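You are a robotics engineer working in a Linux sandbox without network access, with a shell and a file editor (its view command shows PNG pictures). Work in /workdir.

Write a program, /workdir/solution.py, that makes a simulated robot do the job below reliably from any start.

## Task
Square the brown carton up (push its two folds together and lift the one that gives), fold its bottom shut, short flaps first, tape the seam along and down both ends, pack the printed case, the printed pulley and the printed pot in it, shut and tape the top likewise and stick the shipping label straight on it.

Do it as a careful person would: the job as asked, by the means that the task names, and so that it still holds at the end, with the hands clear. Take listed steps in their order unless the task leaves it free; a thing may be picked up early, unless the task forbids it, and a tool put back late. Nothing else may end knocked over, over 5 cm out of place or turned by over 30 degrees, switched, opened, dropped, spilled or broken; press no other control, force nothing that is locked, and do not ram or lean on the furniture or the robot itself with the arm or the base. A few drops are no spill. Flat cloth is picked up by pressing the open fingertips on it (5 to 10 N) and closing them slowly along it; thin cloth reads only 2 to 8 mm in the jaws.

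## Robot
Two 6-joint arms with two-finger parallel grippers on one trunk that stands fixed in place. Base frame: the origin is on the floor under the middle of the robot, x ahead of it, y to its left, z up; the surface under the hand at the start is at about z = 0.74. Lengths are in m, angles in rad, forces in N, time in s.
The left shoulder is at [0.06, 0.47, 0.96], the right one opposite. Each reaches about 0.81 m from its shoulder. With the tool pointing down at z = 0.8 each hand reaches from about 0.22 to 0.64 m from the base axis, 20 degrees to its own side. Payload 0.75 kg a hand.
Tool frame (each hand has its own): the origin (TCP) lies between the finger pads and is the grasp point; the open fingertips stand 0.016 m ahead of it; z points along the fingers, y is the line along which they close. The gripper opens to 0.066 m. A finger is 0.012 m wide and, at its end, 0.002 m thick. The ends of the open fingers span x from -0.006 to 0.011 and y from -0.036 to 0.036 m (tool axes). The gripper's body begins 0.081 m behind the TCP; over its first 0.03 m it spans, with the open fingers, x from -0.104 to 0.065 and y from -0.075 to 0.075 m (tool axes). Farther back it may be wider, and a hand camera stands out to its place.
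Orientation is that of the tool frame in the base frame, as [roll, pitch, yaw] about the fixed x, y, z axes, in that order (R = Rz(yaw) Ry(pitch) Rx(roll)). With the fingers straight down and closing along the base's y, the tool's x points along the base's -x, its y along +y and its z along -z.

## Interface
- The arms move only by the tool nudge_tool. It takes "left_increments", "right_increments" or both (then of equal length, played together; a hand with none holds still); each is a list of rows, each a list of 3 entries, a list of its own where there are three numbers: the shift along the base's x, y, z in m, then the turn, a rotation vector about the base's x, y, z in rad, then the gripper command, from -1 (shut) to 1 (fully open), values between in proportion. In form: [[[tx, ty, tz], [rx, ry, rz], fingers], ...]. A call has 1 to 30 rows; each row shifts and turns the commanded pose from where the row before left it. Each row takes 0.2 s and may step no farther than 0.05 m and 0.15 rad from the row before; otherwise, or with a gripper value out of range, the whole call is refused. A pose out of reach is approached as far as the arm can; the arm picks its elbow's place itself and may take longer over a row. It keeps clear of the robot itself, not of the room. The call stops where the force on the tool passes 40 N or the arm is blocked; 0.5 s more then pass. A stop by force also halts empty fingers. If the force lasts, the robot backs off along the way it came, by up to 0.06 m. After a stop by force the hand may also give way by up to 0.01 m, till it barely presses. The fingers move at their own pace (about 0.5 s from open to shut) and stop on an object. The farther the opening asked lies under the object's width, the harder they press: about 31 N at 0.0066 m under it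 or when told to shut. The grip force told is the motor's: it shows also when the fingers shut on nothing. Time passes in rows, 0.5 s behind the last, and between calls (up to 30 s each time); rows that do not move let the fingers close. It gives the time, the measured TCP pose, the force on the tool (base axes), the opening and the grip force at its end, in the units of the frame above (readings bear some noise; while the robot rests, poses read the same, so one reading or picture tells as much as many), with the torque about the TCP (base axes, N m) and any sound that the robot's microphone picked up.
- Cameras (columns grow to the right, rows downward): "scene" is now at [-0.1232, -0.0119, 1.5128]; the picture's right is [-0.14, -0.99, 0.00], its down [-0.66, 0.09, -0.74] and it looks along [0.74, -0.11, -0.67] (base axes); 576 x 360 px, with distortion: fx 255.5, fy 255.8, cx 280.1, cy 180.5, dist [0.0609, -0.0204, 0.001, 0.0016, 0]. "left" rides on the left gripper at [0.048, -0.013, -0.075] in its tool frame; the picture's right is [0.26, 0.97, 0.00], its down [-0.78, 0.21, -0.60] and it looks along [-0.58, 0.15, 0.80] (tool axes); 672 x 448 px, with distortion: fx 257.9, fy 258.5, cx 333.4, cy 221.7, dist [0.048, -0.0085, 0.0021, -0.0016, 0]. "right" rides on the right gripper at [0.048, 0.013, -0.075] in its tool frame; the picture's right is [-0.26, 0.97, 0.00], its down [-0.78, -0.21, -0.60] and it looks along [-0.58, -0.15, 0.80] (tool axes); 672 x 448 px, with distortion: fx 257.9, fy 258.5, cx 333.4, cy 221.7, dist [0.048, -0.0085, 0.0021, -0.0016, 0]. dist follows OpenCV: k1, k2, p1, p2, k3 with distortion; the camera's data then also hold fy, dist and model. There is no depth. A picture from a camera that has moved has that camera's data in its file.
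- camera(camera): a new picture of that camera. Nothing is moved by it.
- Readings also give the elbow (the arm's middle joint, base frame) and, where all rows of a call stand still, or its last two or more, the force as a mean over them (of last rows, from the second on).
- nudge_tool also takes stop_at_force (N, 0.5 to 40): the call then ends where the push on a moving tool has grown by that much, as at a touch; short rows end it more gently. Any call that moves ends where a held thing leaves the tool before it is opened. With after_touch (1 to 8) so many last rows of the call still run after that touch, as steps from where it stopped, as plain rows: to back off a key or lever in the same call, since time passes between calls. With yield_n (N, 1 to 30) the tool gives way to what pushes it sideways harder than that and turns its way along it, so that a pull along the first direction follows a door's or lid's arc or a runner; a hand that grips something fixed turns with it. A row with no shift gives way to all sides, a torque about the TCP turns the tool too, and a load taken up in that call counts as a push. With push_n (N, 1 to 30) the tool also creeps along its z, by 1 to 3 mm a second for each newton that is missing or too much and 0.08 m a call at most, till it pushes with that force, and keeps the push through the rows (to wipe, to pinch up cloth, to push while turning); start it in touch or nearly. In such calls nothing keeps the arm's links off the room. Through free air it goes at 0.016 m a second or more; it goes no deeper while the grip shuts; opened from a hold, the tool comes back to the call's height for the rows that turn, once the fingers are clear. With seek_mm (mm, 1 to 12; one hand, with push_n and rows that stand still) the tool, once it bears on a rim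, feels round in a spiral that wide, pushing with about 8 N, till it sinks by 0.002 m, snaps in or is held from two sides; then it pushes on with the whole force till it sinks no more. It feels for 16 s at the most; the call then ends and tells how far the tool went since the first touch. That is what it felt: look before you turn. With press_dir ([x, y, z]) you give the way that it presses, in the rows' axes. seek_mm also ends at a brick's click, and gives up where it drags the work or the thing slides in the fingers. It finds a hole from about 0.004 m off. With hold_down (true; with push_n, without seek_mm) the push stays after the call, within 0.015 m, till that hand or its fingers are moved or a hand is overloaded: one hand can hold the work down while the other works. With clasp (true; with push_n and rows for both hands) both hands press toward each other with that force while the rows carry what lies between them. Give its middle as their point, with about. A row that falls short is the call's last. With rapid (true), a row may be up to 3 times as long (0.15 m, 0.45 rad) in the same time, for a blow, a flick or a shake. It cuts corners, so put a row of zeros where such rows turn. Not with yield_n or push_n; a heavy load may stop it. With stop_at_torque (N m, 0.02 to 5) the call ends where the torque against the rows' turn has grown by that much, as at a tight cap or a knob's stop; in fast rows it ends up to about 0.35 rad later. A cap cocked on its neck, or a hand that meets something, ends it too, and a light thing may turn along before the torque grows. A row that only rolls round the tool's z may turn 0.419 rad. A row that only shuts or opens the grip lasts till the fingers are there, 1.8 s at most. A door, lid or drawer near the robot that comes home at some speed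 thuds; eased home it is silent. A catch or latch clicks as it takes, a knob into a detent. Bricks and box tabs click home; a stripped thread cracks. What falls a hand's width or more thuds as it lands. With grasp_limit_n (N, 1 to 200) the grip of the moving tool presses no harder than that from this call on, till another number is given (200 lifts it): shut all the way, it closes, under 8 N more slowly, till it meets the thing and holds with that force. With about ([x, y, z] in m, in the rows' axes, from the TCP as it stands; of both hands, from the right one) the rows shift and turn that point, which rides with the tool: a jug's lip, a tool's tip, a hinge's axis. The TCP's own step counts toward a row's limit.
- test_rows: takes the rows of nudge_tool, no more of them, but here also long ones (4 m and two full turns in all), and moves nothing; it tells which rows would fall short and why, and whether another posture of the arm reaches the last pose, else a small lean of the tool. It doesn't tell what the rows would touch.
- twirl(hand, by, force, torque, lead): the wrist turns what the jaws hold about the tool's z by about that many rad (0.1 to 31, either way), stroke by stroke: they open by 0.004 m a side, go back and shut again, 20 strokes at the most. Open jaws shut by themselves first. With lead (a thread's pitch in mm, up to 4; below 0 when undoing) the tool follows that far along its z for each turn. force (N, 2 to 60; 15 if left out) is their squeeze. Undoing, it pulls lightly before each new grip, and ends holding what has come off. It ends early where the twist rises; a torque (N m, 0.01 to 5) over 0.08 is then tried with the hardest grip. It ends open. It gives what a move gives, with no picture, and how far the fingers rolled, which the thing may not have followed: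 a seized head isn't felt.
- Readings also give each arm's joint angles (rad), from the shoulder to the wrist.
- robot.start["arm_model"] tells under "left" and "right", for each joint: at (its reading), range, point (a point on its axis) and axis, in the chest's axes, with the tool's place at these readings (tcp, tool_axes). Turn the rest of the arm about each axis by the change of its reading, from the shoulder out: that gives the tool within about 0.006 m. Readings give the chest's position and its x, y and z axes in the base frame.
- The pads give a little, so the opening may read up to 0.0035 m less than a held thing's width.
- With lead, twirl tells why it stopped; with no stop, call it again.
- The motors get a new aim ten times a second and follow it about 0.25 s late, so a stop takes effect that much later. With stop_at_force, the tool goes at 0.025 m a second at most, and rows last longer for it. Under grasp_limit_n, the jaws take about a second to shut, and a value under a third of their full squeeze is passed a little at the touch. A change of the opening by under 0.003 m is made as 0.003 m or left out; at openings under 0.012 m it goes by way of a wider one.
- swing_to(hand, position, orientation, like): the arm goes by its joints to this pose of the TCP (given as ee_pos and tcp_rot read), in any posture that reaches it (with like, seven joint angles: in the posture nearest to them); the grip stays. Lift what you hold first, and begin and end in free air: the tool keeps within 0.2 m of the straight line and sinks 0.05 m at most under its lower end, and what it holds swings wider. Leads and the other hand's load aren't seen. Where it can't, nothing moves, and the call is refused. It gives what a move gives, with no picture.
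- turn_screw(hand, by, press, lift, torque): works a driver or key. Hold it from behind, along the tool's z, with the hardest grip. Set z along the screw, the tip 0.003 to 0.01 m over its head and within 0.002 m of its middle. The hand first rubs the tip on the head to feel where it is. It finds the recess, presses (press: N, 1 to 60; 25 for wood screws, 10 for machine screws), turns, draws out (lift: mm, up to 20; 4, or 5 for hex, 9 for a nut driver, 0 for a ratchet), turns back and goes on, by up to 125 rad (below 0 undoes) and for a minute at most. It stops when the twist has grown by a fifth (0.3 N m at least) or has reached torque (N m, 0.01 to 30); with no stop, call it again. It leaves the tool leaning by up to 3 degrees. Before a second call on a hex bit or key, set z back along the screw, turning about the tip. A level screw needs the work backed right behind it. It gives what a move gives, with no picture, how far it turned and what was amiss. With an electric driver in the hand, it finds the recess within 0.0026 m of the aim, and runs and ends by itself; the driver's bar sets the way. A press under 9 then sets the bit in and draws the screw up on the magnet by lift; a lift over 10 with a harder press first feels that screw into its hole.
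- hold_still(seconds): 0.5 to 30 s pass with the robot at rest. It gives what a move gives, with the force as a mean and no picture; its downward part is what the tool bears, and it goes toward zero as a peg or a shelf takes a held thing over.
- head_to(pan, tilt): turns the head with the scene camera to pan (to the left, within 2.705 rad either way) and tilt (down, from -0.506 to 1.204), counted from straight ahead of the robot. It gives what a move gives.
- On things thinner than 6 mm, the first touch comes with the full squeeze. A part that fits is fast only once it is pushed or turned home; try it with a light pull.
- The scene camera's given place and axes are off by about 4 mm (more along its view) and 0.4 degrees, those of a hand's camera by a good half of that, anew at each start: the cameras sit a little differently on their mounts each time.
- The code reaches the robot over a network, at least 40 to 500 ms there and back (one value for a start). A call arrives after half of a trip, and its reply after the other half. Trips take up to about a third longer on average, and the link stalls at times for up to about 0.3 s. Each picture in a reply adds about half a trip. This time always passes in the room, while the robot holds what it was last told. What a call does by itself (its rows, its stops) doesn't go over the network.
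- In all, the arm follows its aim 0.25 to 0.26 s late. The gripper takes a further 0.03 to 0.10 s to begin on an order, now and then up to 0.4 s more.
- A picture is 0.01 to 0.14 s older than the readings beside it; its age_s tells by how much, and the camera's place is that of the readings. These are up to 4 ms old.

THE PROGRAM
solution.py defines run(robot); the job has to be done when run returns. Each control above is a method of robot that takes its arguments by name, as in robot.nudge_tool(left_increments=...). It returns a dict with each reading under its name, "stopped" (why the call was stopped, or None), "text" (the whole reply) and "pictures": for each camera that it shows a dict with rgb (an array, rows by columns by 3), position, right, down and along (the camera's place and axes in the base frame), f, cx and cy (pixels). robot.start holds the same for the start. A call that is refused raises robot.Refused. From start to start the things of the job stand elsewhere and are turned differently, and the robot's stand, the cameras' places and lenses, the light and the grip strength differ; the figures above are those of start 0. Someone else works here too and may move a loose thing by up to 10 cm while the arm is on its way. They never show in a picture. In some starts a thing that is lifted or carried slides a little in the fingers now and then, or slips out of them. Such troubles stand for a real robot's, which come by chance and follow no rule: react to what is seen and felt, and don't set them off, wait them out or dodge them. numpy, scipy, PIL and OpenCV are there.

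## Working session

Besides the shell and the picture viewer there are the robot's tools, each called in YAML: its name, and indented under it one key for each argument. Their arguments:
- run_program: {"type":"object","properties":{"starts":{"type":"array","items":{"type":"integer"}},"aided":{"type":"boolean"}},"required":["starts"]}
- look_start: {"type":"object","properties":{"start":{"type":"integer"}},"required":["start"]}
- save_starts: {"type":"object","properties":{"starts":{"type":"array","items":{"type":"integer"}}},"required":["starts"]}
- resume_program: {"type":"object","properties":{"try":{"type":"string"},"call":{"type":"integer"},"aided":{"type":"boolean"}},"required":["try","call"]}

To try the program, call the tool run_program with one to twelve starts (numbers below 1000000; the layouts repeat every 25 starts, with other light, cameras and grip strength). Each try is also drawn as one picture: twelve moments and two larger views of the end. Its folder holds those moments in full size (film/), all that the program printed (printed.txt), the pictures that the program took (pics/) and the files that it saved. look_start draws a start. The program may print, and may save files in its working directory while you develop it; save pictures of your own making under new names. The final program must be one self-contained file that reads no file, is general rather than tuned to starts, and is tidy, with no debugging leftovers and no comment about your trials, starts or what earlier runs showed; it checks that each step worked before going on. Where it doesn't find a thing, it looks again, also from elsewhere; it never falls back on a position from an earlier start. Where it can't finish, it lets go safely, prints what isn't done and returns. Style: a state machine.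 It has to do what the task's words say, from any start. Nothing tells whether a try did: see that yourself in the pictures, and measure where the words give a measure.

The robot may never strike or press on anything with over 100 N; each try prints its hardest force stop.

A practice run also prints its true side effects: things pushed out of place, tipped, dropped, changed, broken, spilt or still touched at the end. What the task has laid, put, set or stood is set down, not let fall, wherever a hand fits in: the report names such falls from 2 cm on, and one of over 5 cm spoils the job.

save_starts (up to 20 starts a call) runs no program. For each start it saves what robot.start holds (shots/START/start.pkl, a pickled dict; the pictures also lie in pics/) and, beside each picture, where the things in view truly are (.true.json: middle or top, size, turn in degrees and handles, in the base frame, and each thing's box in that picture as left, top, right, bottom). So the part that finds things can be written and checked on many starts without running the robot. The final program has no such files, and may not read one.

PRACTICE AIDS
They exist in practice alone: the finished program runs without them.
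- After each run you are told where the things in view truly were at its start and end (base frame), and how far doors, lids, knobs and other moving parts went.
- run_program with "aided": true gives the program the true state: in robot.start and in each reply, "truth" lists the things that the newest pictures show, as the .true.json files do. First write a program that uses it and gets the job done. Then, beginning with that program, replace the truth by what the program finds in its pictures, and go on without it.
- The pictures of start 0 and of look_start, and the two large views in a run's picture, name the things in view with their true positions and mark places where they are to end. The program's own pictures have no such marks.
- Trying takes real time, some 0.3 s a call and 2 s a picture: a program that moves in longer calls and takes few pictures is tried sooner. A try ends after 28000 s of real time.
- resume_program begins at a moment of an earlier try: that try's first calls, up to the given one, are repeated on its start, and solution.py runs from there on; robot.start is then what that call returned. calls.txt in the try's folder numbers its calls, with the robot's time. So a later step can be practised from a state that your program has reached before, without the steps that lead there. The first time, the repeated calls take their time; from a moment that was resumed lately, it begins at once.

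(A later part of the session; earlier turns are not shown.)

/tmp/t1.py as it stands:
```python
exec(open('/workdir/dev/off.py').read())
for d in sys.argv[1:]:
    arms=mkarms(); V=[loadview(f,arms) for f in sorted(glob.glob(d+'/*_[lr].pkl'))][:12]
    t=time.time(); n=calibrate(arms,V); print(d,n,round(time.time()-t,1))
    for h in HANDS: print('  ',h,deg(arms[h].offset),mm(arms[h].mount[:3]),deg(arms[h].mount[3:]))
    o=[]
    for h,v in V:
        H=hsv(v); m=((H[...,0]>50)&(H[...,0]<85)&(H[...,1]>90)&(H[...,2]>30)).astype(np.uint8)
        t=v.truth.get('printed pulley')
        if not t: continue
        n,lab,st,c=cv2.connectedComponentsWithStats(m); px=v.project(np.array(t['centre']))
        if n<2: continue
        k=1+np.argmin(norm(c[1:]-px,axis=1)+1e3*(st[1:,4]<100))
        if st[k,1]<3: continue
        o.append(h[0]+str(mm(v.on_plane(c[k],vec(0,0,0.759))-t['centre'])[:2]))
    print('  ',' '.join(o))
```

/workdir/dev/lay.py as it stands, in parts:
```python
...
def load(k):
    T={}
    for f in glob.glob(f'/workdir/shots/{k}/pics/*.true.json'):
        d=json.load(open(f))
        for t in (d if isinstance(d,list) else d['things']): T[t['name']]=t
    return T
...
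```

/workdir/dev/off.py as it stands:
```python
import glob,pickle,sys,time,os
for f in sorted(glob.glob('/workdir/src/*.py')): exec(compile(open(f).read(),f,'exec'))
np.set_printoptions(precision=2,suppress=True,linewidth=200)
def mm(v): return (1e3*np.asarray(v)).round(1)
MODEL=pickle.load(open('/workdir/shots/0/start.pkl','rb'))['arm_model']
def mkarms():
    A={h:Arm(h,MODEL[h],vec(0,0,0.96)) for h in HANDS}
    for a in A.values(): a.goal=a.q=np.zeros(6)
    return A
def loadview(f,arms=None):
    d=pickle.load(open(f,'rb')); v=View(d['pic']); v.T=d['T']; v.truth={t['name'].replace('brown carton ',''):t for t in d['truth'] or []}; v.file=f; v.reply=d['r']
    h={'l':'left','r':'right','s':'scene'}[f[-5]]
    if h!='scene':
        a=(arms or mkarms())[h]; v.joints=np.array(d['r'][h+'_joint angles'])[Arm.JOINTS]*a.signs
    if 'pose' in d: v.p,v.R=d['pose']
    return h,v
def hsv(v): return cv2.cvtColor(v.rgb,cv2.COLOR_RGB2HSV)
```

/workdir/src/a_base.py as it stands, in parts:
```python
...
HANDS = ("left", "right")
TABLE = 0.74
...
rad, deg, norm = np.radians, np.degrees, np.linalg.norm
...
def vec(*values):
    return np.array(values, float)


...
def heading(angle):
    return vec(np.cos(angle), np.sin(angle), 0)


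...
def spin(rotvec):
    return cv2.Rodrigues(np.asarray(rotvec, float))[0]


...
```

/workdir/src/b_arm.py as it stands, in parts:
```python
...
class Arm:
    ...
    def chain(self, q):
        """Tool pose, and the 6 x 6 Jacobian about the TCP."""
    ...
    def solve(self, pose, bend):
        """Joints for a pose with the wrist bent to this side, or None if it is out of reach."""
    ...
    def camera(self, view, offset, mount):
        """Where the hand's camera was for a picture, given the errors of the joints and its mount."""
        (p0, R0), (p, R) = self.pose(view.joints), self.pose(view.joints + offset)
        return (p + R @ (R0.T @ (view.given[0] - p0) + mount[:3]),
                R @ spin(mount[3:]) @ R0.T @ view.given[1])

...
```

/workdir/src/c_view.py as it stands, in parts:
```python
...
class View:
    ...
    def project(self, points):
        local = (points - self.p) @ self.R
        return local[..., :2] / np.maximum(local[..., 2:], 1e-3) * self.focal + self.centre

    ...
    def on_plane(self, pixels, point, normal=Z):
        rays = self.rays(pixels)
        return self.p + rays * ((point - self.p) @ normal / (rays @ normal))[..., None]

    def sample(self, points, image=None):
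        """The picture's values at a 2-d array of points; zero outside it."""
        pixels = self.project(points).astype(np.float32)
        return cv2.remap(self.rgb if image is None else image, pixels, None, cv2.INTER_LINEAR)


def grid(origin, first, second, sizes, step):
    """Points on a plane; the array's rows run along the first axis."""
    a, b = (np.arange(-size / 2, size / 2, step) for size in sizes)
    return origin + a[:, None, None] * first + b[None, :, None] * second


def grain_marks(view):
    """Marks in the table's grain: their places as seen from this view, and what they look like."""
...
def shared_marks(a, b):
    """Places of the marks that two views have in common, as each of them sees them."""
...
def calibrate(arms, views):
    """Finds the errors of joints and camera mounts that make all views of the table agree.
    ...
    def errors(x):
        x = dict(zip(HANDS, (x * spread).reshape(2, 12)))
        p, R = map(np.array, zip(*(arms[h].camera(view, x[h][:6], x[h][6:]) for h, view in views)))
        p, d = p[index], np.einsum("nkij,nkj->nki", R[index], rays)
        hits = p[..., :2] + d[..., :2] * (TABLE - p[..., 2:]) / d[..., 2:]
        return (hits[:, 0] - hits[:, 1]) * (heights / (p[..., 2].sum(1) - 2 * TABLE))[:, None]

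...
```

```bash
cd /workdir; sed -i 's/\[:12\]//' /tmp/t1.py; OMP_NUM_THREADS=1 python3 /tmp/t1.py runs/058_start*; tail -30 runs/058_start1/solution.py
```

```text
runs/058_start1 [9208, 4156] 38.1
   left [ 0.59 -0.19  0.15 -1.37  1.76 -2.29] [-2.4  0.9 -1.3] [ 0.13  0.15 -0.04]
   right [ 1.33  0.13 -0.4  -2.99  0.84  2.74] [ 0.1  1.1 -2. ] [-0.08  0.15  0.03]
   l[-6.1  0.4] l[-3.5 -0.7] l[-6.9  1.6] r[-31.9  -5.8] l[-6.2  1.5] r[ 4.6 -7. ] l[-6.4  0.4] l[-5.8  1. ] r[-18.5  10.6] l[-5.4  2.2] r[-6.3  5.4] l[-4.7  0.6] r[ 819.5 1973.2] l[-18.3  10.1] l[-5.6  1.8] l[  2.3 -11.2] l[-5.8  3.4] l[-5.6 -5.3] r[-5.1  6. ] l[-6.4  3.6] r[-6.1  7. ] l[-1.6 -2.7] r[-3.  14.7] r[-6.7 16. ] l[-6.2  1.3] r[-25.1  18.3] l[-5.7  0.9] r[-6.4  4.1] r[-6.5  5. ] l[-6.1  1.4]
runs/058_start2 [9465, 7075] 32.4
   left [ 0.41  0.03 -0.09 -3.02 -0.28 -3.75] [ 0.1  0.8 -2.9] [ 0.06 -0.4  -0.08]
   right [ 0.03  0.22 -0.28 -0.17  0.59 -0.36] [-0.6 -0.7  2.6] [-0.14  0.11 -0.  ]
   l[-0.5 -8.3] l[ 1.4 -7. ] l[-1.5 -6.6] l[ 0.5 -7.9] r[-0.3 -0.3] l[-0.5 -8.1] l[-0.7 -7.7] l[-0.7 -6.5] r[-0.3 -1.7] l[ 1.1 -8. ] r[12.1 39.6] r[ 682.8 1529.1] l[ 0.8 -6.4] l[ 0.7 -9.2] l[-0.2 -5.8] l[  0.2 -13.9] r[2.4 1.6] l[-3.5 -4.6] r[ 0.2 -0. ] l[-1.  -7.1] r[ 7.2 -6.6] l[  6.6 -16.2] r[1.  3.8] l[ 0.7 -7.1] l[-0.3 -8.2] r[-0.3 -0.2] r[-0.2 -1.2] l[-0.2 -2. ]
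runs/058_start3 [6166, 5758] 34.4
   left [-0.56  0.01 -0.1   2.98  0.35 -0.76] [-1.4 -0.4 -1.9] [ 0.21  0.07 -0.  ]
   right [ 0.53 -0.04  0.01 -0.72 -1.99 -1.37] [-2.   1.5  0.5] [ 0.13 -0.27 -0.05]
   l[1.3 2.4] l[-18.8   9.4] r[2.3 6. ] l[0.3 3. ] l[15.8 -5.5] l[1.4 2.2] l[1.1 3.1] r[2.9 7.5] l[2.5 3.8] r[2.3 4.1] l[1.3 3.2] r[3.3 4.6] l[0.8 3.6] r[-13.9   1.3] l[31.5  2.1] l[0.4 3.4] l[  9.  -19.2] l[2.8 3.1] r[3.9 6.8] l[ 1.1 -7.4] r[2.7 5.4] l[1.  3.3] l[0.6 2.5] r[1.5 7.8] r[2.5 5.9] l[1.3 2.8] r[22.2 -2.6] r[1.9 4.6] l[1.3 2.2]
                Image.fromarray(p['rgb']).save(f_+'.png')
                pickle.dump(dict(pic=p,truth=r.get('truth'),T=s.T,r={k:v for k,v in s.last.items() if k not in('pictures','truth','text','arm_model')}),open(f_+'.pkl','wb'))
            return r
        return call
def mm(v): return (1e3*np.asarray(v)).round().astype(int)
def run(robot):
    robot=Spy(robot); b=Body(robot); rng=np.random.default_rng(2); L=[]
    for h in HANDS:
        a=b.arms[h]; print(a.upper,a.crook,a.fore,a.hand,mm(a.pose(a.q)[0]-robot.start[h+'_ee_pos']))
        b.swing(h,a.solve((vec(0.3,0.3*(1 if h=='left' else -1),1.08),a.pose()[1]),1))
    b.take(robot.head_to(pan=0,tilt=0.85)); b.picture('scene')
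    for k in range(22):
        Q={}
        for h in HANDS:
            a=b.arms[h]; s=1 if h=='left' else -1
            while True:
                p=vec(rng.uniform(0.3,0.55),s*rng.uniform(0.11,0.4),rng.uniform(0.93,1.05))
                R=tilted(heading(-s*rng.uniform(-0.3,1.8)),rng.uniform(5,60))@about_z(rng.uniform(-1.3,1.3)); q=a.solve((p,R),1)
                look=R@vec(-0.58,0.15*s,0.8); t=p+look*(0.74-p[2]-0.05)/look[2]
                if a.margin(q)>0.25 and look[2]<-0.6 and 0.35<t[0]<0.7 and abs(t[1])<0.45 and abs(q[3])<1.5: break
            Q[h]=q
        q0={h:b.arms[h].goal for h in HANDS}; b.go(**Q)
        for j in range(3):
            for h in HANDS:
                a=b.arms[h]; L.append(dict(h=h,goal=a.goal,q=a.q,way=a.way.copy(),J=a.chain(a.goal)[1],lag=b.lag(h),j=j))
            if j==0:
                for h in HANDS: b.picture(h)
            if j<2: b.move(**{h:shifted(b.goal(h),rng.uniform(-0.025,0.025,3)) for h in HANDS},step=0.012)
    pickle.dump(L,open('sysid.pkl','wb'))
    print(mm(np.std([l['lag'] for l in L],0)),mm(np.mean([l['lag'] for l in L],0)))
```

```bash
cd /workdir; cat > /tmp/t2.py <<'E'
exec(open('/workdir/dev/off.py').read())
out=[]
for d in sys.argv[1:]:
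    arms=mkarms(); V=[loadview(f,arms) for f in sorted(glob.glob(d+'/*_[lr].pkl'))]
    marks=[grain_marks(v) for _,v in V]; M=[]
    for i,j in itertools.combinations(range(len(V)),2):
        s=shared_marks(marks[i],marks[j])
        if s: M.append((i,j,s))
    pickle.dump(M,open('/tmp/M_'+d.split('/')[-1]+'.pkl','wb'))
    _,sv=loadview(glob.glob(d+'/*_s.pkl')[0]); G=grid(vec(0.52,0,TABLE),-X,-Y,(0.66,1.4),0.001); im=sv.sample(G).copy()
    for i,j,s in M:
        c={'ll':(0,0,255),'rr':(255,0,0)}.get(V[i][0][0]+V[j][0][0],(0,255,0))
        for p in s[0]: cv2.circle(im,(int((0.7-p[1])*1e3),int((0.85-p[0])*1e3)),2 if c[1]==0 else 4,c,-1)
    out.append(im)
cv2.imwrite('/tmp/a.png',cv2.resize(np.vstack(out),None,fx=0.6,fy=0.6,interpolation=cv2.INTER_AREA)[...,::-1])
E
OMP_NUM_THREADS=1 python3 /tmp/t2.py runs/058_start*
```

```text
(no output)
```

View /tmp/a.png

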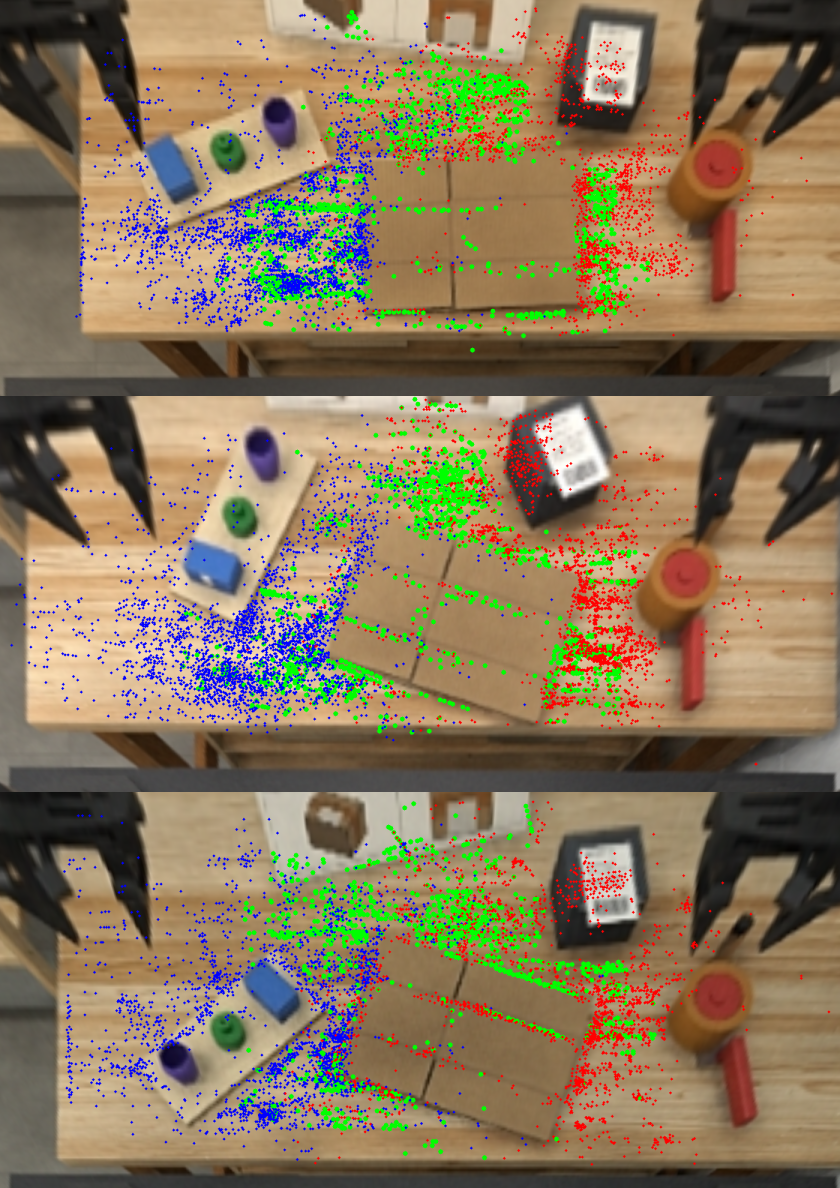

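```bash
cd /workdir; cat > /tmp/t3.py <<'E'
exec(open('/workdir/dev/off.py').read())
def blobs(V):
    O={}
    for k,(h,v) in enumerate(V):
        H=hsv(v)
        for name,m in (('printed pulley',(H[...,0]>50)&(H[...,0]<85)&(H[...,1]>90)&(H[...,2]>20)),('printed case',(H[...,0]>95)&(H[...,0]<118)&(H[...,1]>110)&(H[...,2]>50))):
            t=v.truth.get(name)
            if not t: continue
            n,lab,st,c=cv2.connectedComponentsWithStats(m.astype(np.uint8)); px=v.project(np.array(t['centre']))
            if n<2: continue
            j=1+np.argmin(norm(c[1:]-px,axis=1)+1e3*(st[1:,4]<100)); b=t['box']
            if st[j,1]<3 or norm(c[j]-px)>40: continue
            O.setdefault(name,[]).append((k,c[j],t['centre']))
    return O
for d in sys.argv[1:]:
    arms=mkarms(); V=[loadview(f,arms) for f in sorted(glob.glob(d+'/*_[lr].pkl'))]; M=pickle.load(open('/tmp/M_'+d.split('/')[-1]+'.pkl','rb'))
    index=np.array([(i,j) for i,j,s in M for _ in s[0]]); rays=np.vstack([np.stack([(p-V[k][1].p)@V[k][1].R for k,p in zip((i,j),s)],1) for i,j,s in M])
    heights=np.array([v.p[2] for _,v in V])[index].sum(1)-2*TABLE; O=blobs(V)
    lev=[arms[h].chain(v.joints)[1][2] for h,v in V]
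    for name,sp in (('base',[0.003]*3+[0.04]*3+[0.0025]*3+[0.005]*3+[1e-6]*12),('wide q',[0.02]*3+[0.04]*3+[0.0025]*3+[0.005]*3+[1e-6]*12),('flex',[0.003]*3+[0.04]*3+[0.0025]*3+[0.005]*3+[0.03]*6+[1e-6]*6),('shift',[0.003]*3+[0.04]*3+[0.0025]*3+[0.005]*3+[1e-6]*6+[0.003]*3+[1e-6]*3),('all',[0.005]*3+[0.04]*3+[0.0025]*3+[0.005]*3+[0.03]*6+[0.003]*3+[0.003]*3)):
        spread=np.tile(sp,2)
        def cams(x):
            x=dict(zip(HANDS,(x*spread).reshape(2,24))); P=[];RR=[]
            for (h,v),l in zip(V,lev):
                p,R=arms[h].camera(v,x[h][:6]+x[h][12:18]*l,x[h][6:12]); S=spin(x[h][21:24]); P.append(S@(p-arms[h].shoulder)+arms[h].shoulder+x[h][18:21]); RR.append(S@R)
            return np.array(P),np.array(RR)
        def errors(x):
            p,R=cams(x); p,dd=p[index],np.einsum("nkij,nkj->nki",R[index],rays); hits=p[...,:2]+dd[...,:2]*(TABLE-p[...,2:])/dd[...,2:]
            return (hits[:,0]-hits[:,1])*(heights/(p[...,2].sum(1)-2*TABLE))[:,None]
        x=np.zeros(48)
        for tol in (0.03,0.01,0.004,0.002,0.002):
            e=errors(x); J=np.array([(errors(x+1e-4*dx)-e).ravel()/1e-4 for dx in np.eye(48)]); w=np.repeat(1/(1+(norm(e,axis=1)/tol)**2),2)/0.006**2
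            x-=np.linalg.solve((J*w)@J.T+np.eye(48),(J*w)@e.ravel()+x)
        P,RR=cams(x); o=''
        for n,L in O.items():
          for h in HANDS:
            E=[]
            for k,c,t in L:
                if V[k][0]!=h: continue
                v=V[k][1]; v.p,v.R=P[k],RR[k]; E.append(v.on_plane(c,vec(0,0,0.760 if 'pull' in n else 0.763))-t)
            if E: o+=f' {n[8]}{h[0]}'+str(mm(np.median(E,0))[:2])
        y=(x*spread).reshape(2,24)
        print(d[-6:],name,'res',mm(np.median(norm(errors(x),axis=1))),o,'q',deg(y[:,:3]).round(1).ravel(),'flex',deg(y[:,13:17]).round(1).ravel() if name in('flex','all') else '','sh',mm(y[:,18:21]).ravel() if name in('shift','all') else '')
E
OMP_NUM_THREADS=1 python3 /tmp/t3.py runs/058_start*
```

```text
Traceback (most recent call last):
  File "/tmp/t3.py", line 18, in <module>
    heights=np.array([v.p[2] for _,v in V])[index].sum(1)-2*TABLE; O=blobs(V)
                                                                     ~~~~~^^^
  File "/tmp/t3.py", line 11, in blobs
    j=1+np.argmin(norm(c[1:]-px,axis=1)+1e3*(st[1:,4]<100)); b=t['box']
                                                               ~^^^^^^^
KeyError: 'box'
```

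```bash
cd /workdir; sed -i "s/; b=t\['box'\]//" /tmp/t3.py; OMP_NUM_THREADS=1 python3 /tmp/t3.py runs/058_start*
```

```text
start1 base res 1.1  pl[-6.6 -0.8] pr[-6.6  2.7] cl[-1.2  0.6] cr[-5.6 10.2] q [ 0.4 -0.2  0.1  1.2  0.  -0.3] flex  sh 
start1 wide q res 1.0  pl[-8.7 -4. ] pr[-10.9   1.5] cl[-2.7 -2.7] cr[-10.2   6.9] q [ 0.  -0.4  0.4  1.7  0.7 -0.9] flex  sh 
start1 flex res 1.1  pl[-5.1 -2.9] pr[-6.4 -0.6] cl[ 0.4 -1.5] cr[-5.1  6.4] q [ 0.2  0.1  0.   1.1 -0.1 -0.2] flex [ 1.  -0.2  0.8 -0.  -0.4  0.4 -1.5 -0.2] sh 
start1 shift res 1.1  pl[-1.9 -7.6] pr[-0.5 -2.9] cl[ 4.4 -6.1] cr[2.  4.4] q [-0.  -0.1  0.1  0.4  0.  -0.3] flex  sh [ 6.6 -3.3  0.1 -6.6  3.3 -0.9]
start1 all res 1.0  pl[-5.  -8.7] pr[-6.  -4.8] cl[ 0.9 -7.4] cr[-4.2  1.1] q [-0.1  0.1  0.1  0.7 -0.1 -0.4] flex [ 0.7 -0.2  0.4 -0.  -0.6  0.5 -1.3 -0.4] sh [ 3.7 -2.   0.5 -3.7  2.  -1.2]
start2 base res 0.9  pl[-1.8 -9.3] pr[-0.7 -1.6] cl[ 1.9 -8.1] cr[-2.  -0.8] q [ 0.2  0.  -0.1  0.   0.2 -0.2] flex  sh 
start2 wide q res 0.9  pl[ -2.2 -10.1] pr[-1.7 -1.9] cl[ 1.7 -8.7] cr[-2.9 -1.5] q [ 0.1  0.1 -0.1  0.1  0.4 -0.4] flex  sh 
start2 flex res 0.9  pl[-2.7 -9.6] pr[-2.5 -4. ] cl[ 1.4 -8.2] cr[-3.6 -3.3] q [ 0.1 -0.   0.1  0.  -0.  -0.1] flex [-0.5  0.2  0.8  0.5 -0.5  0.  -0.3  0.5] sh 
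start2 shift res 0.9  pl[-1.1 -8.5] pr[-1.1 -3.2] cl[ 2.8 -7. ] cr[-2.8 -2.2] q [ 0.   0.1  0.   0.   0.1 -0.2] flex  sh [ 1.   2.9  2.  -1.  -2.9  0.2]
start2 all res 0.9  pl[ -3.9 -11.5] pr[-5.1 -4. ] cl[ 0.4 -9.5] cr[-6.4 -4.3] q [-0.2 -0.   0.1  0.2 -0.  -0.2] flex [-0.5 -0.   0.2  0.1 -0.3  0.2  0.1  0.7] sh [ 0.1  2.5  1.6 -0.1 -2.5 -1.2]
start3 base res 1.2  pl[1.1 3.4] pr[3.4 3.6] cl[5.9 4.5] cr[1.4 8.5] q [-0.5 -0.  -0.1  0.5 -0.1  0. ] flex  sh 
start3 wide q res 1.2  pl[0.3 2.2] pr[1.9 2.4] cl[4.9 3.1] cr[-0.   7.7] q [-0.7  0.  -0.1  0.6  0.  -0. ] flex  sh 
start3 flex res 1.2  pl[1.2 3.6] pr[4. 4.] cl[6.4 4.9] cr[2.1 8.8] q [-0.4  0.  -0.2  0.4  0.1  0. ] flex [ 0.4 -0.1 -1.6 -1.3  0.2  0.1  0.2  0.4] sh 
start3 shift res 1.2  pl[1.3 2. ] pr[5.5 3.6] cl[6.6 3.5] cr[3.3 8.6] q [-0.2 -0.1 -0.2  0.3  0.   0. ] flex  sh [ 0.3 -3.3 -2.6 -0.3  3.3  0.6]
start3 all res 1.1  pl[0.  1.4] pr[3.3 1.1] cl[5.  2.6] cr[1.1 6.7] q [-0.3 -0.1 -0.3  0.3  0.1  0. ] flex [ 0.3 -0.  -1.3 -0.9 -0.   0.2 -0.1  0.6] sh [ 0.  -2.3 -0.2 -0.   2.3 -0.2]
```

```bash
cd /workdir; for d in 019 020 034 040 045 054 057; do echo $d $(ls runs/${d}_*/ | grep '_s.png' | tr '\n' ' '); done; cat dev/crop.py
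```

```text
019 020_s.png 010_s.png 011_s.png
020 016_s.png 023_s.png
034 021_s.png 033_s.png 038_s.png
040 055_s.png 064_s.png 068_s.png
045 078_s.png 080_s.png 082_s.png 085_s.png 087_s.png 089_s.png 093_s.png 096_s.png
054 146_s.png 148_s.png 151_s.png 154_s.png 156_s.png 158_s.png
057
#!/usr/bin/env python3
"""crop.py out cols scale l t r b files..."""
import sys
from PIL import Image, ImageDraw
out,cols,scale=sys.argv[1],int(sys.argv[2]),float(sys.argv[3]); box=tuple(map(int,sys.argv[4:8]))
ims=[]
for f in sys.argv[8:]:
    im=Image.open(f).convert('RGB').crop(box); im=im.resize((int(im.width*scale),int(im.height*scale)),Image.LANCZOS)
    ImageDraw.Draw(im).text((3,3),f.split('/')[-1],fill=(255,255,0)); ims.append(im)
w,h=ims[0].size; W=Image.new('RGB',(w*cols,h*((len(ims)+cols-1)//cols)))
for k,i in enumerate(ims): W.paste(i,(w*(k%cols),h*(k//cols)))
W.save(out)
```

```bash
cd /workdir; python3 dev/crop.py /tmp/a.png 4 1.8 180 60 400 260 runs/059_start8/004_s.png runs/020_*/016_s.png runs/020_*/023_s.png runs/034_*/033_s.png runs/034_*/038_s.png runs/040_*/055_s.png runs/040_*/068_s.png runs/054_*/148_s.png
```

```text
(no output)
```

View /tmp/a.png

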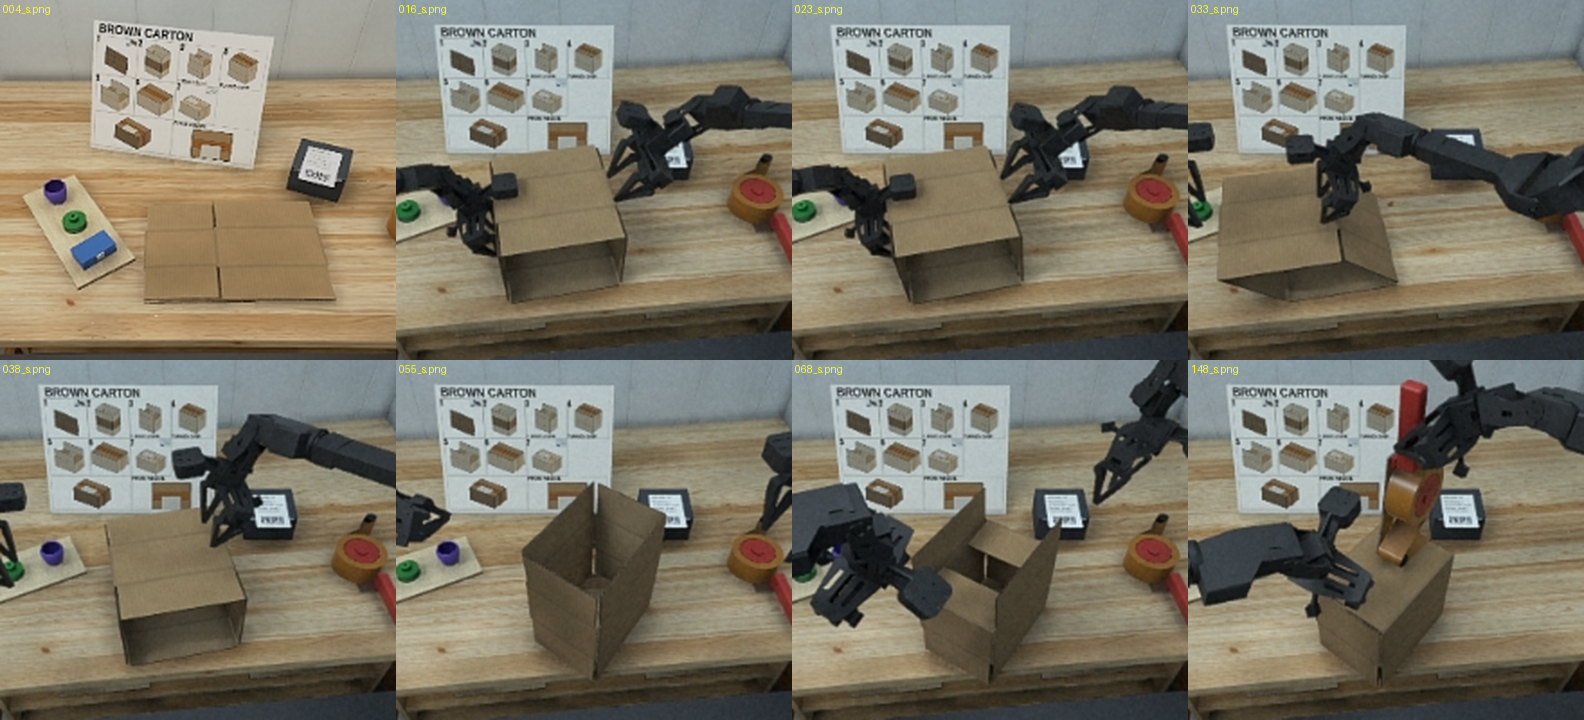

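```bash
cd /workdir; python3 dev/lay.py >/dev/null; for r in 019 020 034 040 045; do echo "--- $r"; f=$(ls runs/${r}_*/solution.py|head -1); awk '/^def run\(/{p=1} p' $f | head -40; done
```

```text
--- 019
def run(robot):
    b=Bot(robot); k=variant(3)
    tl,tr,follow=[(11,11,1),(22,48,0),(22,11,2)][k]; print('variant',tl,tr)
    b.head(-0.1,0.85)
    c=A(*b.T['brown carton']['centre']); c[2]=0.74; a=rad(b.T['brown carton']['yaw'])
    u=A(np.cos(a),np.sin(a),0); v=np.cross(Z,u)
    b.v.update(c=c,u=u,v=v)
    def th(): 
        C=b.T['brown carton']; print(f" #{b.n} th={b.T['left wall']['now']} tilt={C['tilt']} FL={np.round(b.r['left_ft_force'])} FR={np.round(b.r['right_ft_force'])}"); return b.T['left wall']['now']>8
    RL=T(u,rad(tl)); RR=T(-u,rad(tr)); tip=A(0.0,0,0.016)
    L0=c-0.11*u; R0=c+0.26*u
    b.go(left=(L0-0.02*u-RL@tip+0.06*Z,RL), right=(R0+0.02*u-RR@tip+0.06*Z,RR),quiet=True)
    b.move(left=(L0-0.02*u-RL@tip+0.015*Z,RL), right=(R0+0.02*u-RR@tip+0.015*Z,RR),quiet=True)
    b.raw(left_increments=rows([0,0,0],8),right_increments=rows([0,0,0],8),push_n=3,press_dir=[0,0,-1])
    b.raw(left_increments=rows(0.03*u,6),right_increments=rows(-0.03*u,6),push_n=3,press_dir=[0,0,-1]); th()
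    PL=b.pose('left')[0]+RL@tip; PR=b.pose('right')[0]+RR@tip
    b.cmd['left']=(b.pose('left')[0]+0.008*u-0.004*Z,RL); b.cmd['right']=(b.pose('right')[0]-0.008*u-0.004*Z,RR)
    def at(beta,sq):
        be=rad(beta); d=u*np.cos(be)+Z*np.sin(be)
        Rl=T(u,rad(tl+(beta if follow==1 else 0))); Rr=T(-u,rad(tr-(beta if follow else 0)))
        L=np.linalg.norm(PR-PL)
        return dict(left=(PL+sq*d*A(1,1,0)-0.004*Z-Rl@tip,Rl),right=(PL+(L-sq)*d+(PR[2]-PL[2])*Z+(0.01*Z if beta else 0)-Rr@tip,Rr))
    for beta in (6,18,30):
        for sq in (0.012,0.02,0.028,0.036):
            r=b.move(**at(beta,sq),v=0.008,quiet=True)
            if th(): b.snap('left','right','scene'); return
            if r['stopped']:
                for h in H: b.cmd[h]=b.pose(h)
                break
    b.snap('left','right','scene')
--- 020
def run(robot):
    b=Bot(robot,('019_start26',10)); u=b.v['u']
    def th(tag=''): 
        C=b.T['brown carton']; print(f" #{b.n} {tag} th={b.T['left wall']['now']} c={C['centre']} tilt={C['tilt']} FL={np.round(b.r.get('left_ft_force',0))} FR={np.round(b.r.get('right_ft_force',0))}")
    c=A(*b.T['brown carton']['centre']); Hn=c+0.11*u; tip=A(0,0,0.016)
    RR=b.cmd['right'][1]
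    def arc(angs):
        return [(Hn+0.152*(np.cos(rad(a))*u+np.sin(rad(a))*Z)+0.008*Z*(1 if up else -0.5)-0.005*u-RR@tip,RR) for a in angs]
    up=True
    b.move(left=(b.cmd['left'][0]-0.012*u,None),right=arc([25]),v=0.01); th()
    for hold in (0,0,25):
        up=True
        for a in ([35,45,55],[65,75],[85,92]):
            b.move(right=arc(a),v=0.015,quiet=True); th()
        if hold: b.wait(hold); th('held')
        else: b.snap('right','scene')
        up=False
        b.move(right=arc([85,75,65,55,45]),v=0.015,quiet=True); th()
        b.move(right=arc([40,35,30]),v=0.015,quiet=True); th('released')
--- 034
def run(robot):
    b=Bot(robot,('020_start26',18))
    b.rel('left',-0.004*Z,quiet=True); b.rel('right',0.05*Z,quiet=True); b.snap('scene'); show(b)
    c,R,th=cframe(b); u=unit(R[:,0]*A(1,1,0)); v=np.cross(Z,u)
    Rt=T(-u,rad(25)); Hn=c*A(1,1,0)+0.7435*Z+0.085*u
    def arc(an,dz): return [hand(Hn+0.15*(np.cos(rad(a))*u+np.sin(rad(a))*Z)+(0.0035+dz)*Z,Rt) for a in an]
    b.go(right=arc([90],0.04)[0],quiet=True)
    d=bias(b,'right',arc([90],0.02)[0]); print(d)
    b.move(right=sh(arc([90],-0.010),d),v=0.01); show(b,'press')
    b.rel('left',-0.03*u+0.02*Z,quiet=True,v=0.01); show(b,'unhook')
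    b.rel('left',-0.12*u+0.15*Z,quiet=True); show(b,'away')
    for an in ((95,100),(105,110),(120,130),(140,150),(160,170)):
        b.move(right=sh(arc(an,-0.010),d),v=0.012,quiet=True); show(b,an)
    b.snap('scene')
    for an in ((160,150,140,130),(120,110,100,90)):
        b.move(right=sh(arc(an,0.012),d),v=0.015,quiet=True); show(b,an)
    b.rel('right',0.05*Z,quiet=True); show(b); b.wait(10); b.snap('scene'); show(b)
--- 040
def run(robot):
    b=Bot(robot,('034_start26',38))
    c,R,th=b.v['cf']; R=flat(R); u,v,w=R.T; expect(b,c,R)
    b.move(right=(A(0.30,-0.33,1.05),None),left=(A(0.32,0.25,1.08),None),quiet=True)
    def P(c,R,back=0): return kpinch(c,R,-1,rad(50),0.0,0.028,back=back,cam=-1)
    c1=A(0.395,-0.075,0.866); K=[P(*tipup(c,R,c1,rad(-40),*k)) for k in TIPUP]
    W=[P(c+0.17*Z,R,0.10),P(c+0.06*Z,R,0.10),P(c+0.005*Z,R,0.09)]+K
    enter(b,g={'left':0.6},left=W); print(wr(b,'left')); show(b)
    d=bias(b,'left',W[1]); show(b)
    b.move(left=sh(W[2:3],d),v=0.01); show(b)
    b.move(left=sh(K[:1],d),v=0.015); show(b)
    b.move(g={'left':-1}); show(b,'shut')
    if not DRY and b.r['left_gripper_width']<0.001: return
    expect(b,c1+Z,R)
    for k in K[1:]:
        b.move(left=sh([k],d),v=0.015,w=0.08,quiet=True); show(b)
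    b.move(g={'left':0},quiet=True); show(b,'open'); expect(b,c1,standing(rad(-40)))
    b.rel('left',0.06*Z,quiet=True); b.move(left=(A(0.33,0.15,1.12),None),quiet=True); b.snap('scene'); show(b)
    c,R,th=cframe(b); R=flat(R); u=R[:,0]; top=c*A(1,1,0)+0.9125*Z
    Q={'left':crease2(top,u,-1,rad(12),rad(-12),1),'right':crease2(top,u,1,rad(12),rad(-15),1)}
    enter(b,g={'left':1,'right':1},**{h:sh(Q[h][:1],0.04*Z+0.02*S[h]*u)+Q[h] for h in H}); print(wr(b,'left'),wr(b,'right'))
    b.move(**{h:Q[h][0] for h in H},quiet=True); D={h:Q[h][0][0]-b.pose(h)[0] for h in H}
    expect(b,c,R,skip=('LBF','RBF'))
    for i in (slice(0,2),slice(2,4),slice(4,6)):
        b.move(**{h:sh(Q[h][i],D[h]) for h in H},v=0.012,quiet=True); show(b)
    b.move(g={'left':-1,'right':-1}); show(b,'pinch'); b.snap('scene')
    b.move(g={'left':1,'right':1},quiet=True); show(b,'open')
    b.move(**{h:(b.cmd[h][0]+0.09*Z,None) for h in H},v=0.015,quiet=True); show(b)
    b.move(**{h:(b.cmd[h][0]+0.05*Z+A(-0.05,-0.12*S[h],0),None) for h in H},quiet=True); b.snap('scene'); show(b)
--- 045
def run(robot):
    b=Bot(robot,('040_start26',68))
    c,R,th=b.v['cf']; R=flat(R); u=R[:,0]; n=np.cross(Z,u); expect(b,c,R,(90,90,0,0))
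    top=c*A(1,1,0)+0.9165*Z
    RL=T(u,rad(35)); RR=T(n,rad(38))
    L=lambda d,z,uu=-0.04: hand(top+uu*u+(0.0785-d)*n+z*Z,RL)
    Q=lambda d,z,uu=-0.02: hand(top+uu*u-(0.0785-d)*n+z*Z,RR)
    b.move(left=(b.cmd['left'][0]+0.05*Z,None),right=(b.cmd['right'][0]-0.08*n,None),quiet=True)
    enter(b,g={'left':-1,'right':1},left=[L(-0.045,0.12),L(-0.045,0.05)],right=[Q(-0.04,0.1),Q(-0.04,0.02),Q(0.05,0.05)]); print(wr(b,'left'),wr(b,'right'))
    D=bias(b,'right',Q(-0.04,0.03)); b.move(right=sh([Q(-0.005,0.03)],D),v=0.012)
    DL=bias(b,'left',L(-0.045,0.06))
    expect(b,c,R,(90,90,0,90))
    for P in (((0.03,0.058),),((0.058,0.046),),((0.066,0.03),(0.055,-0.014))):
        b.move(left=sh([L(*x) for x in P],DL),v=0.012,quiet=True); b.snap('scene'); show(b)
    c,R,th=cframe(b); R=flat(R); u=R[:,0]; n=np.cross(Z,u); top=c*A(1,1,0)+0.9165*Z; RR=T(n,rad(38)); RL=T(u,rad(35))
    b.move(right=sh([Q(-0.035,0.03),Q(-0.035,0.064,0.04)],D),quiet=True); expect(b,c,R,(90,90,90,90))
    for P in (((0.02,0.062),),((0.046,0.048),),((0.055,0.03),(0.048,-0.014))):
        b.move(right=sh([Q(*x,0.04) for x in P],D),v=0.012,quiet=True); b.snap('scene'); show(b)
    c,R,th=cframe(b); R=flat(R); u=R[:,0]; n=np.cross(Z,u); top=c*A(1,1,0)+0.9165*Z; RL=T(u,rad(35))
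    b.move(left=sh([L(0.04,0.08)],DL),quiet=True); b.move(left=sh([L(0.074,0.08,-0.08)],DL),g={'left':1},quiet=True)
    b.move(left=sh([L(0.076,-0.012,-0.08)],DL),v=0.012); b.snap('scene'); show(b)
    b.rel('right',0.08*Z-0.08*n,quiet=True)
    G=b.T['red tape gun']; a=rad(G['yaw']); d=A(np.cos(a),np.sin(a),0); p=A(*G['handles'][0])+0.035*d; p[2]=0.766; Rg=T(d,0)
    enter(b,g={'right':1},right=[(p+0.15*Z,Rg),(p,Rg)]); b.snap('scene'); show(b,'held')
    dr=bias(b,'right',(p+0.045*Z,Rg)); b.move(right=(p+dr,Rg),v=0.012); b.move(g={'right':-1})
    b.rel('right',0.03*Z,v=0.01,quiet=True); b.rel('right',0.27*Z,v=0.02,quiet=True); b.snap('right'); gshow(b)
```

View /tmp/a.png

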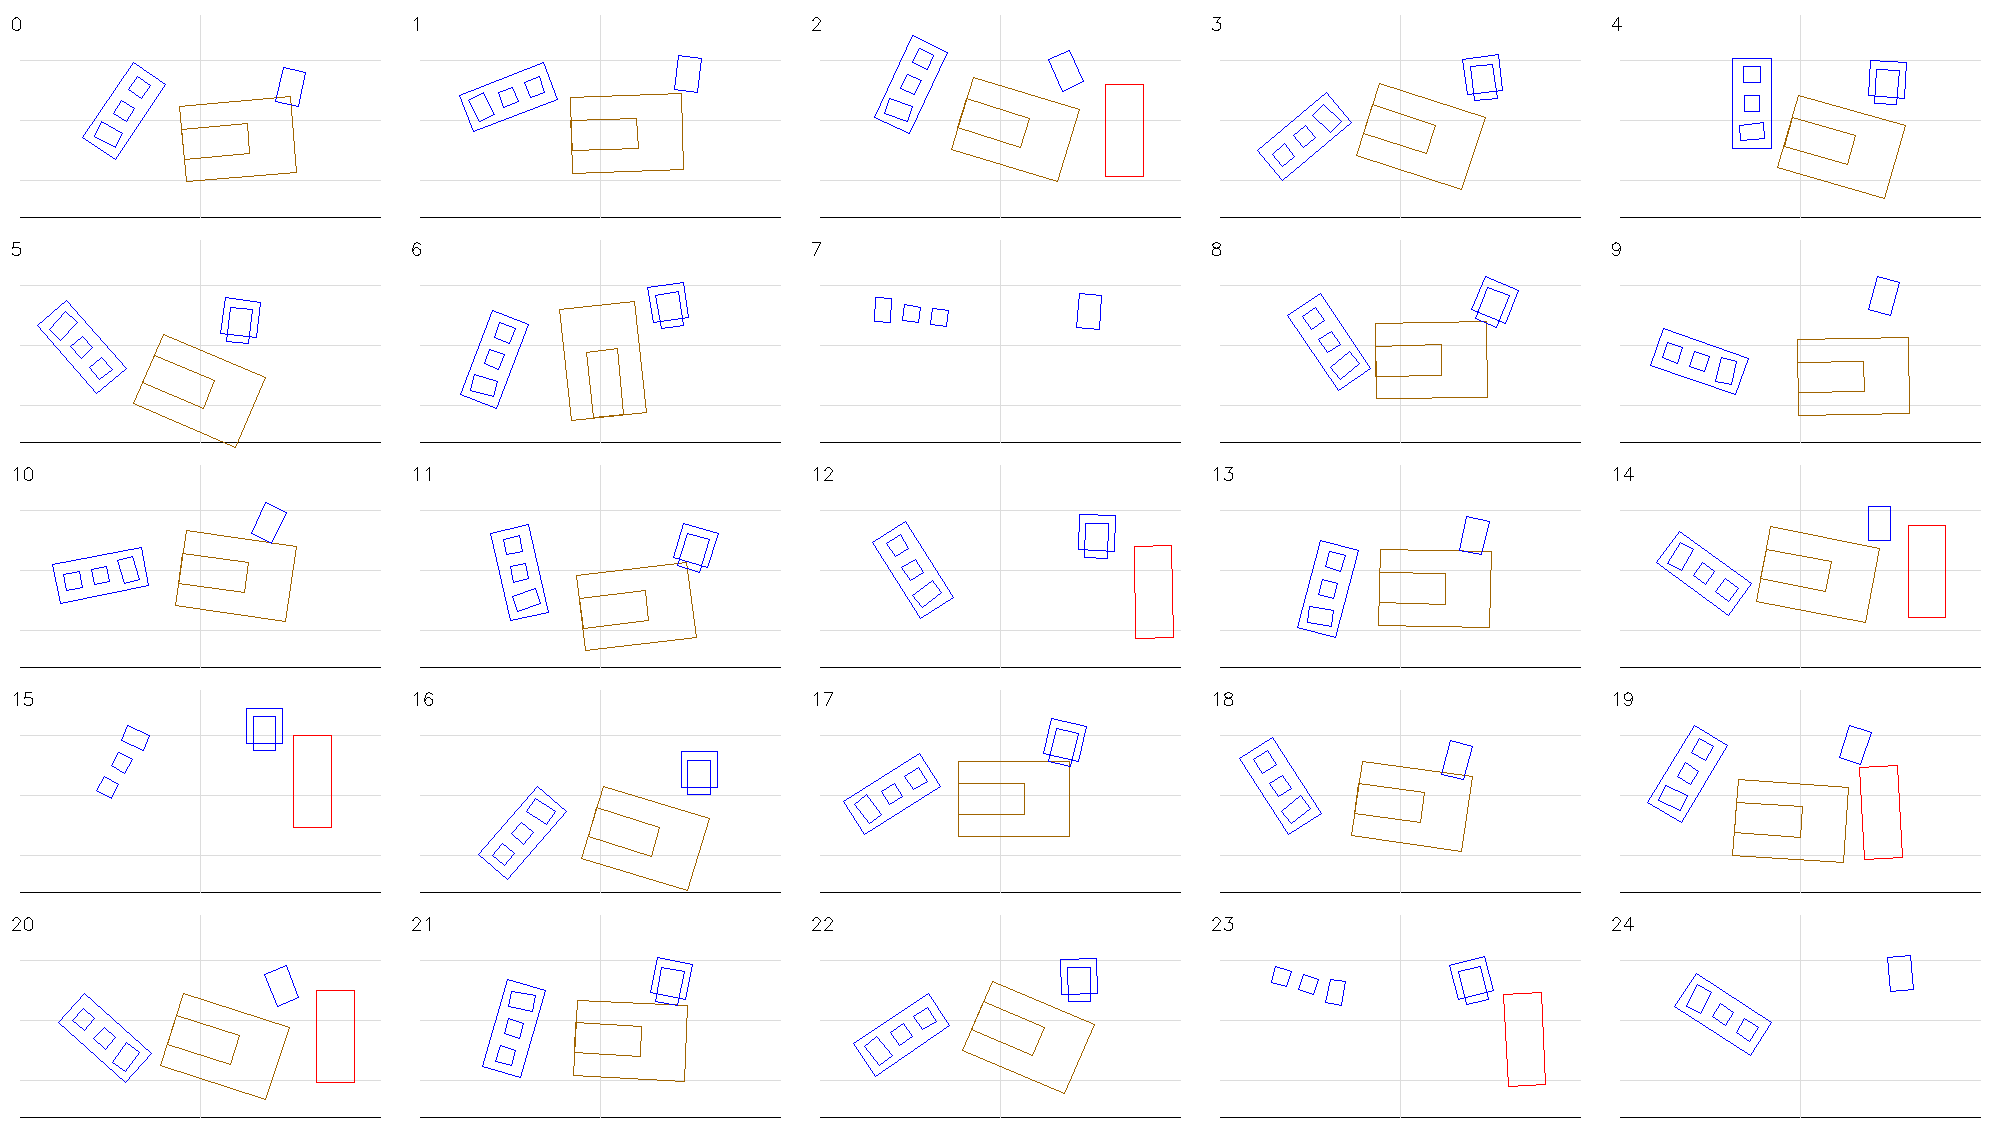

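```bash
cd /workdir; cat > /tmp/t4.py <<'E'
exec(open('/workdir/dev/off.py').read())
d='runs/059_start8'; arms=mkarms(); V=[loadview(f,arms) for f in sorted(glob.glob(d+'/*_[lr].pkl'))]; calibrate(arms,V)
T=V[-1][1].T
for n in ('red tape gun','shipping label','label feeder','printed case','printed pot','printed pulley'): print(T[n])
ims=[]
for k in (1,9,11):
    v=V[k][1]; g=T['red tape gun']; a=rad(g['yaw'])
    im=v.sample(grid(vec(*g['centre'][:2],0.79),-heading(a+np.pi/2),heading(a),(0.2,0.36),0.0007)); ims.append(im)
row=np.hstack(ims); ims=[]
for k in (1,3,5):
    v=V[k][1]; g=T['shipping label']; a=rad(g['yaw'])
    im=v.sample(grid(vec(*g['centre']),-heading(a+np.pi/2),heading(a),(0.2,0.36),0.0007)); ims.append(im)
W=np.vstack([row,np.hstack(ims)]).copy(); h,w=ims[0].shape[:2]
for i in range(2):
  for j in range(3):
    for a in np.arange(-0.15,0.16,0.05):
      for b in np.arange(-0.05,0.06,0.05): cv2.circle(W,(int(j*w+w/2+a/0.0007),int(i*h+h/2+b/0.0007)),2,(0,255,255),-1)
cv2.imwrite('/tmp/a.png',W[...,::-1])
E
OMP_NUM_THREADS=1 python3 /tmp/t4.py; cat dev/geo.py | head -40
```

```text
{'name': 'red tape gun', 'centre': [0.461, -0.506, 0.769], 'size': [0.307, 0.125, 0.058], 'yaw': 9.0, 'tilt': 0, 'foot_top_z': [0.74, 0.798], 'handles': [[0.371, -0.537, 0.769]]}
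{'name': 'shipping label', 'centre': [0.626, -0.307, 0.815], 'size': [0.076, 0.114, 0.0], 'yaw': -112.0, 'tilt': 0, 'foot_top_z': [0.814, 0.816]}
{'name': 'label feeder', 'centre': [0.65, -0.317, 0.777], 'size': [0.12, 0.118, 0.075], 'yaw': -112.0, 'tilt': 0, 'foot_top_z': [0.74, 0.815]}
{'name': 'printed case', 'centre': [0.431, 0.183, 0.763], 'size': [0.081, 0.053, 0.028], 'yaw': -50.0, 'tilt': 0, 'foot_top_z': [0.749, 0.777]}
{'name': 'printed pot', 'centre': [0.589, 0.288, 0.769], 'size': [0.054, 0.053, 0.04], 'yaw': -56.0, 'tilt': 0, 'foot_top_z': [0.749, 0.789]}
{'name': 'printed pulley', 'centre': [0.51, 0.236, 0.764], 'size': [0.052, 0.052, 0.03], 'yaw': -56.0, 'tilt': 0, 'foot_top_z': [0.749, 0.779]}
def gridbox(x,y,z,step=0.008):
    ax=[np.linspace(a,b_,max(2,int(abs(b_-a)/step)+2)) for a,b_ in (x,y,z)]
    G=np.stack(np.meshgrid(*ax,indexing='ij'),-1); m=np.ones(G.shape[:3],bool); m[1:-1,1:-1,1:-1]=False
    return G[m]
def gripper(half):
    P={}
    for n,s in (('f+',1),('f-',-1)):
        L=[]
        for z in np.arange(0.016,-0.082,-0.006):
            f=min(1,(0.016-z)/0.076)
            L+=[(x,s*(half+y),z) for x in np.linspace(-0.001-0.016*f,0.009+0.023*f,4) for y in (0,0.002+0.02*f)]
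        L=np.array(L); P[n]=L[L[:,2]<-0.012]; P['t'+n[1]]=L[L[:,2]>=-0.012]
    P['rail']=gridbox((-0.02,0.022),(-0.075,0.075),(-0.125,-0.081))
    P['cam']=gridbox((0.03,0.065),(-0.022,0.022),(-0.09,-0.067))
    P['block']=np.vstack([gridbox((-0.104,-0.06),(-0.024,0.024),(-0.14,-0.105)),gridbox((-0.06,-0.02),(-0.015,0.015),(-0.16,-0.125))])
    P['wrist']=gridbox((-0.03,0.03),(-0.03,0.03),(-0.23,-0.125))
    return P
def panels(c,Rc,bot=(0,0,0,0),top=(0,0,0,0)):
    """square carton; flap angles left,right,front,back in degrees -> name:(centre,R,half)"""
    u,v,w=Rc.T; B={}; t=0.00175
    for i,(n,out,along,d,hl,hv) in enumerate((('L',-u,w,0.11,0.075,0.0465),('R',u,w,0.11,0.075,0.0465),('F',-w,u,0.075,0.11,0.0505),('K',w,u,0.075,0.11,0.0505))):
        B[n+'W']=(c+out*(d+t),np.column_stack([along,v,out]),A(hl,hv,t))
        for e,sg,an in (('B',-1,bot),('T',1,top)):
            a=rad(an[i]); f=sg*v*np.cos(a)-out*np.sin(a); o=out*np.cos(a)+sg*v*np.sin(a)
            B[n+e+'F']=(c+out*d+sg*hv*v+0.03775*f+t*o,np.column_stack([along,f,o]),A(hl-0.003,0.03775,t))
    B['table']=(A(0.6,0,0.69),np.eye(3),A(0.4,1,0.05)); B['plat']=(A(-0.2,0,0.633),np.eye(3),A(0.375,0.7,0.2))
    return B
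def sdist(P,box):
    c,R,h=box; q=np.abs((P-c)@R)-h
    return (np.linalg.norm(np.maximum(q,0),axis=1)+np.minimum(q.max(1),0)).min()
def clear(pose,half,B,lim=0.012,extra=None):
    p,R=pose; o=[]; G=gripper(half)
    if extra: G.update(extra)
    for n,P in G.items():
        W=P@R.T+p
        for k,bx in B.items():
            d=sdist(W,bx)
            if d<lim: o.append(f'{n}|{k}:{1e3*d:.0f}')
    return ' '.join(o)
class Fake:
```

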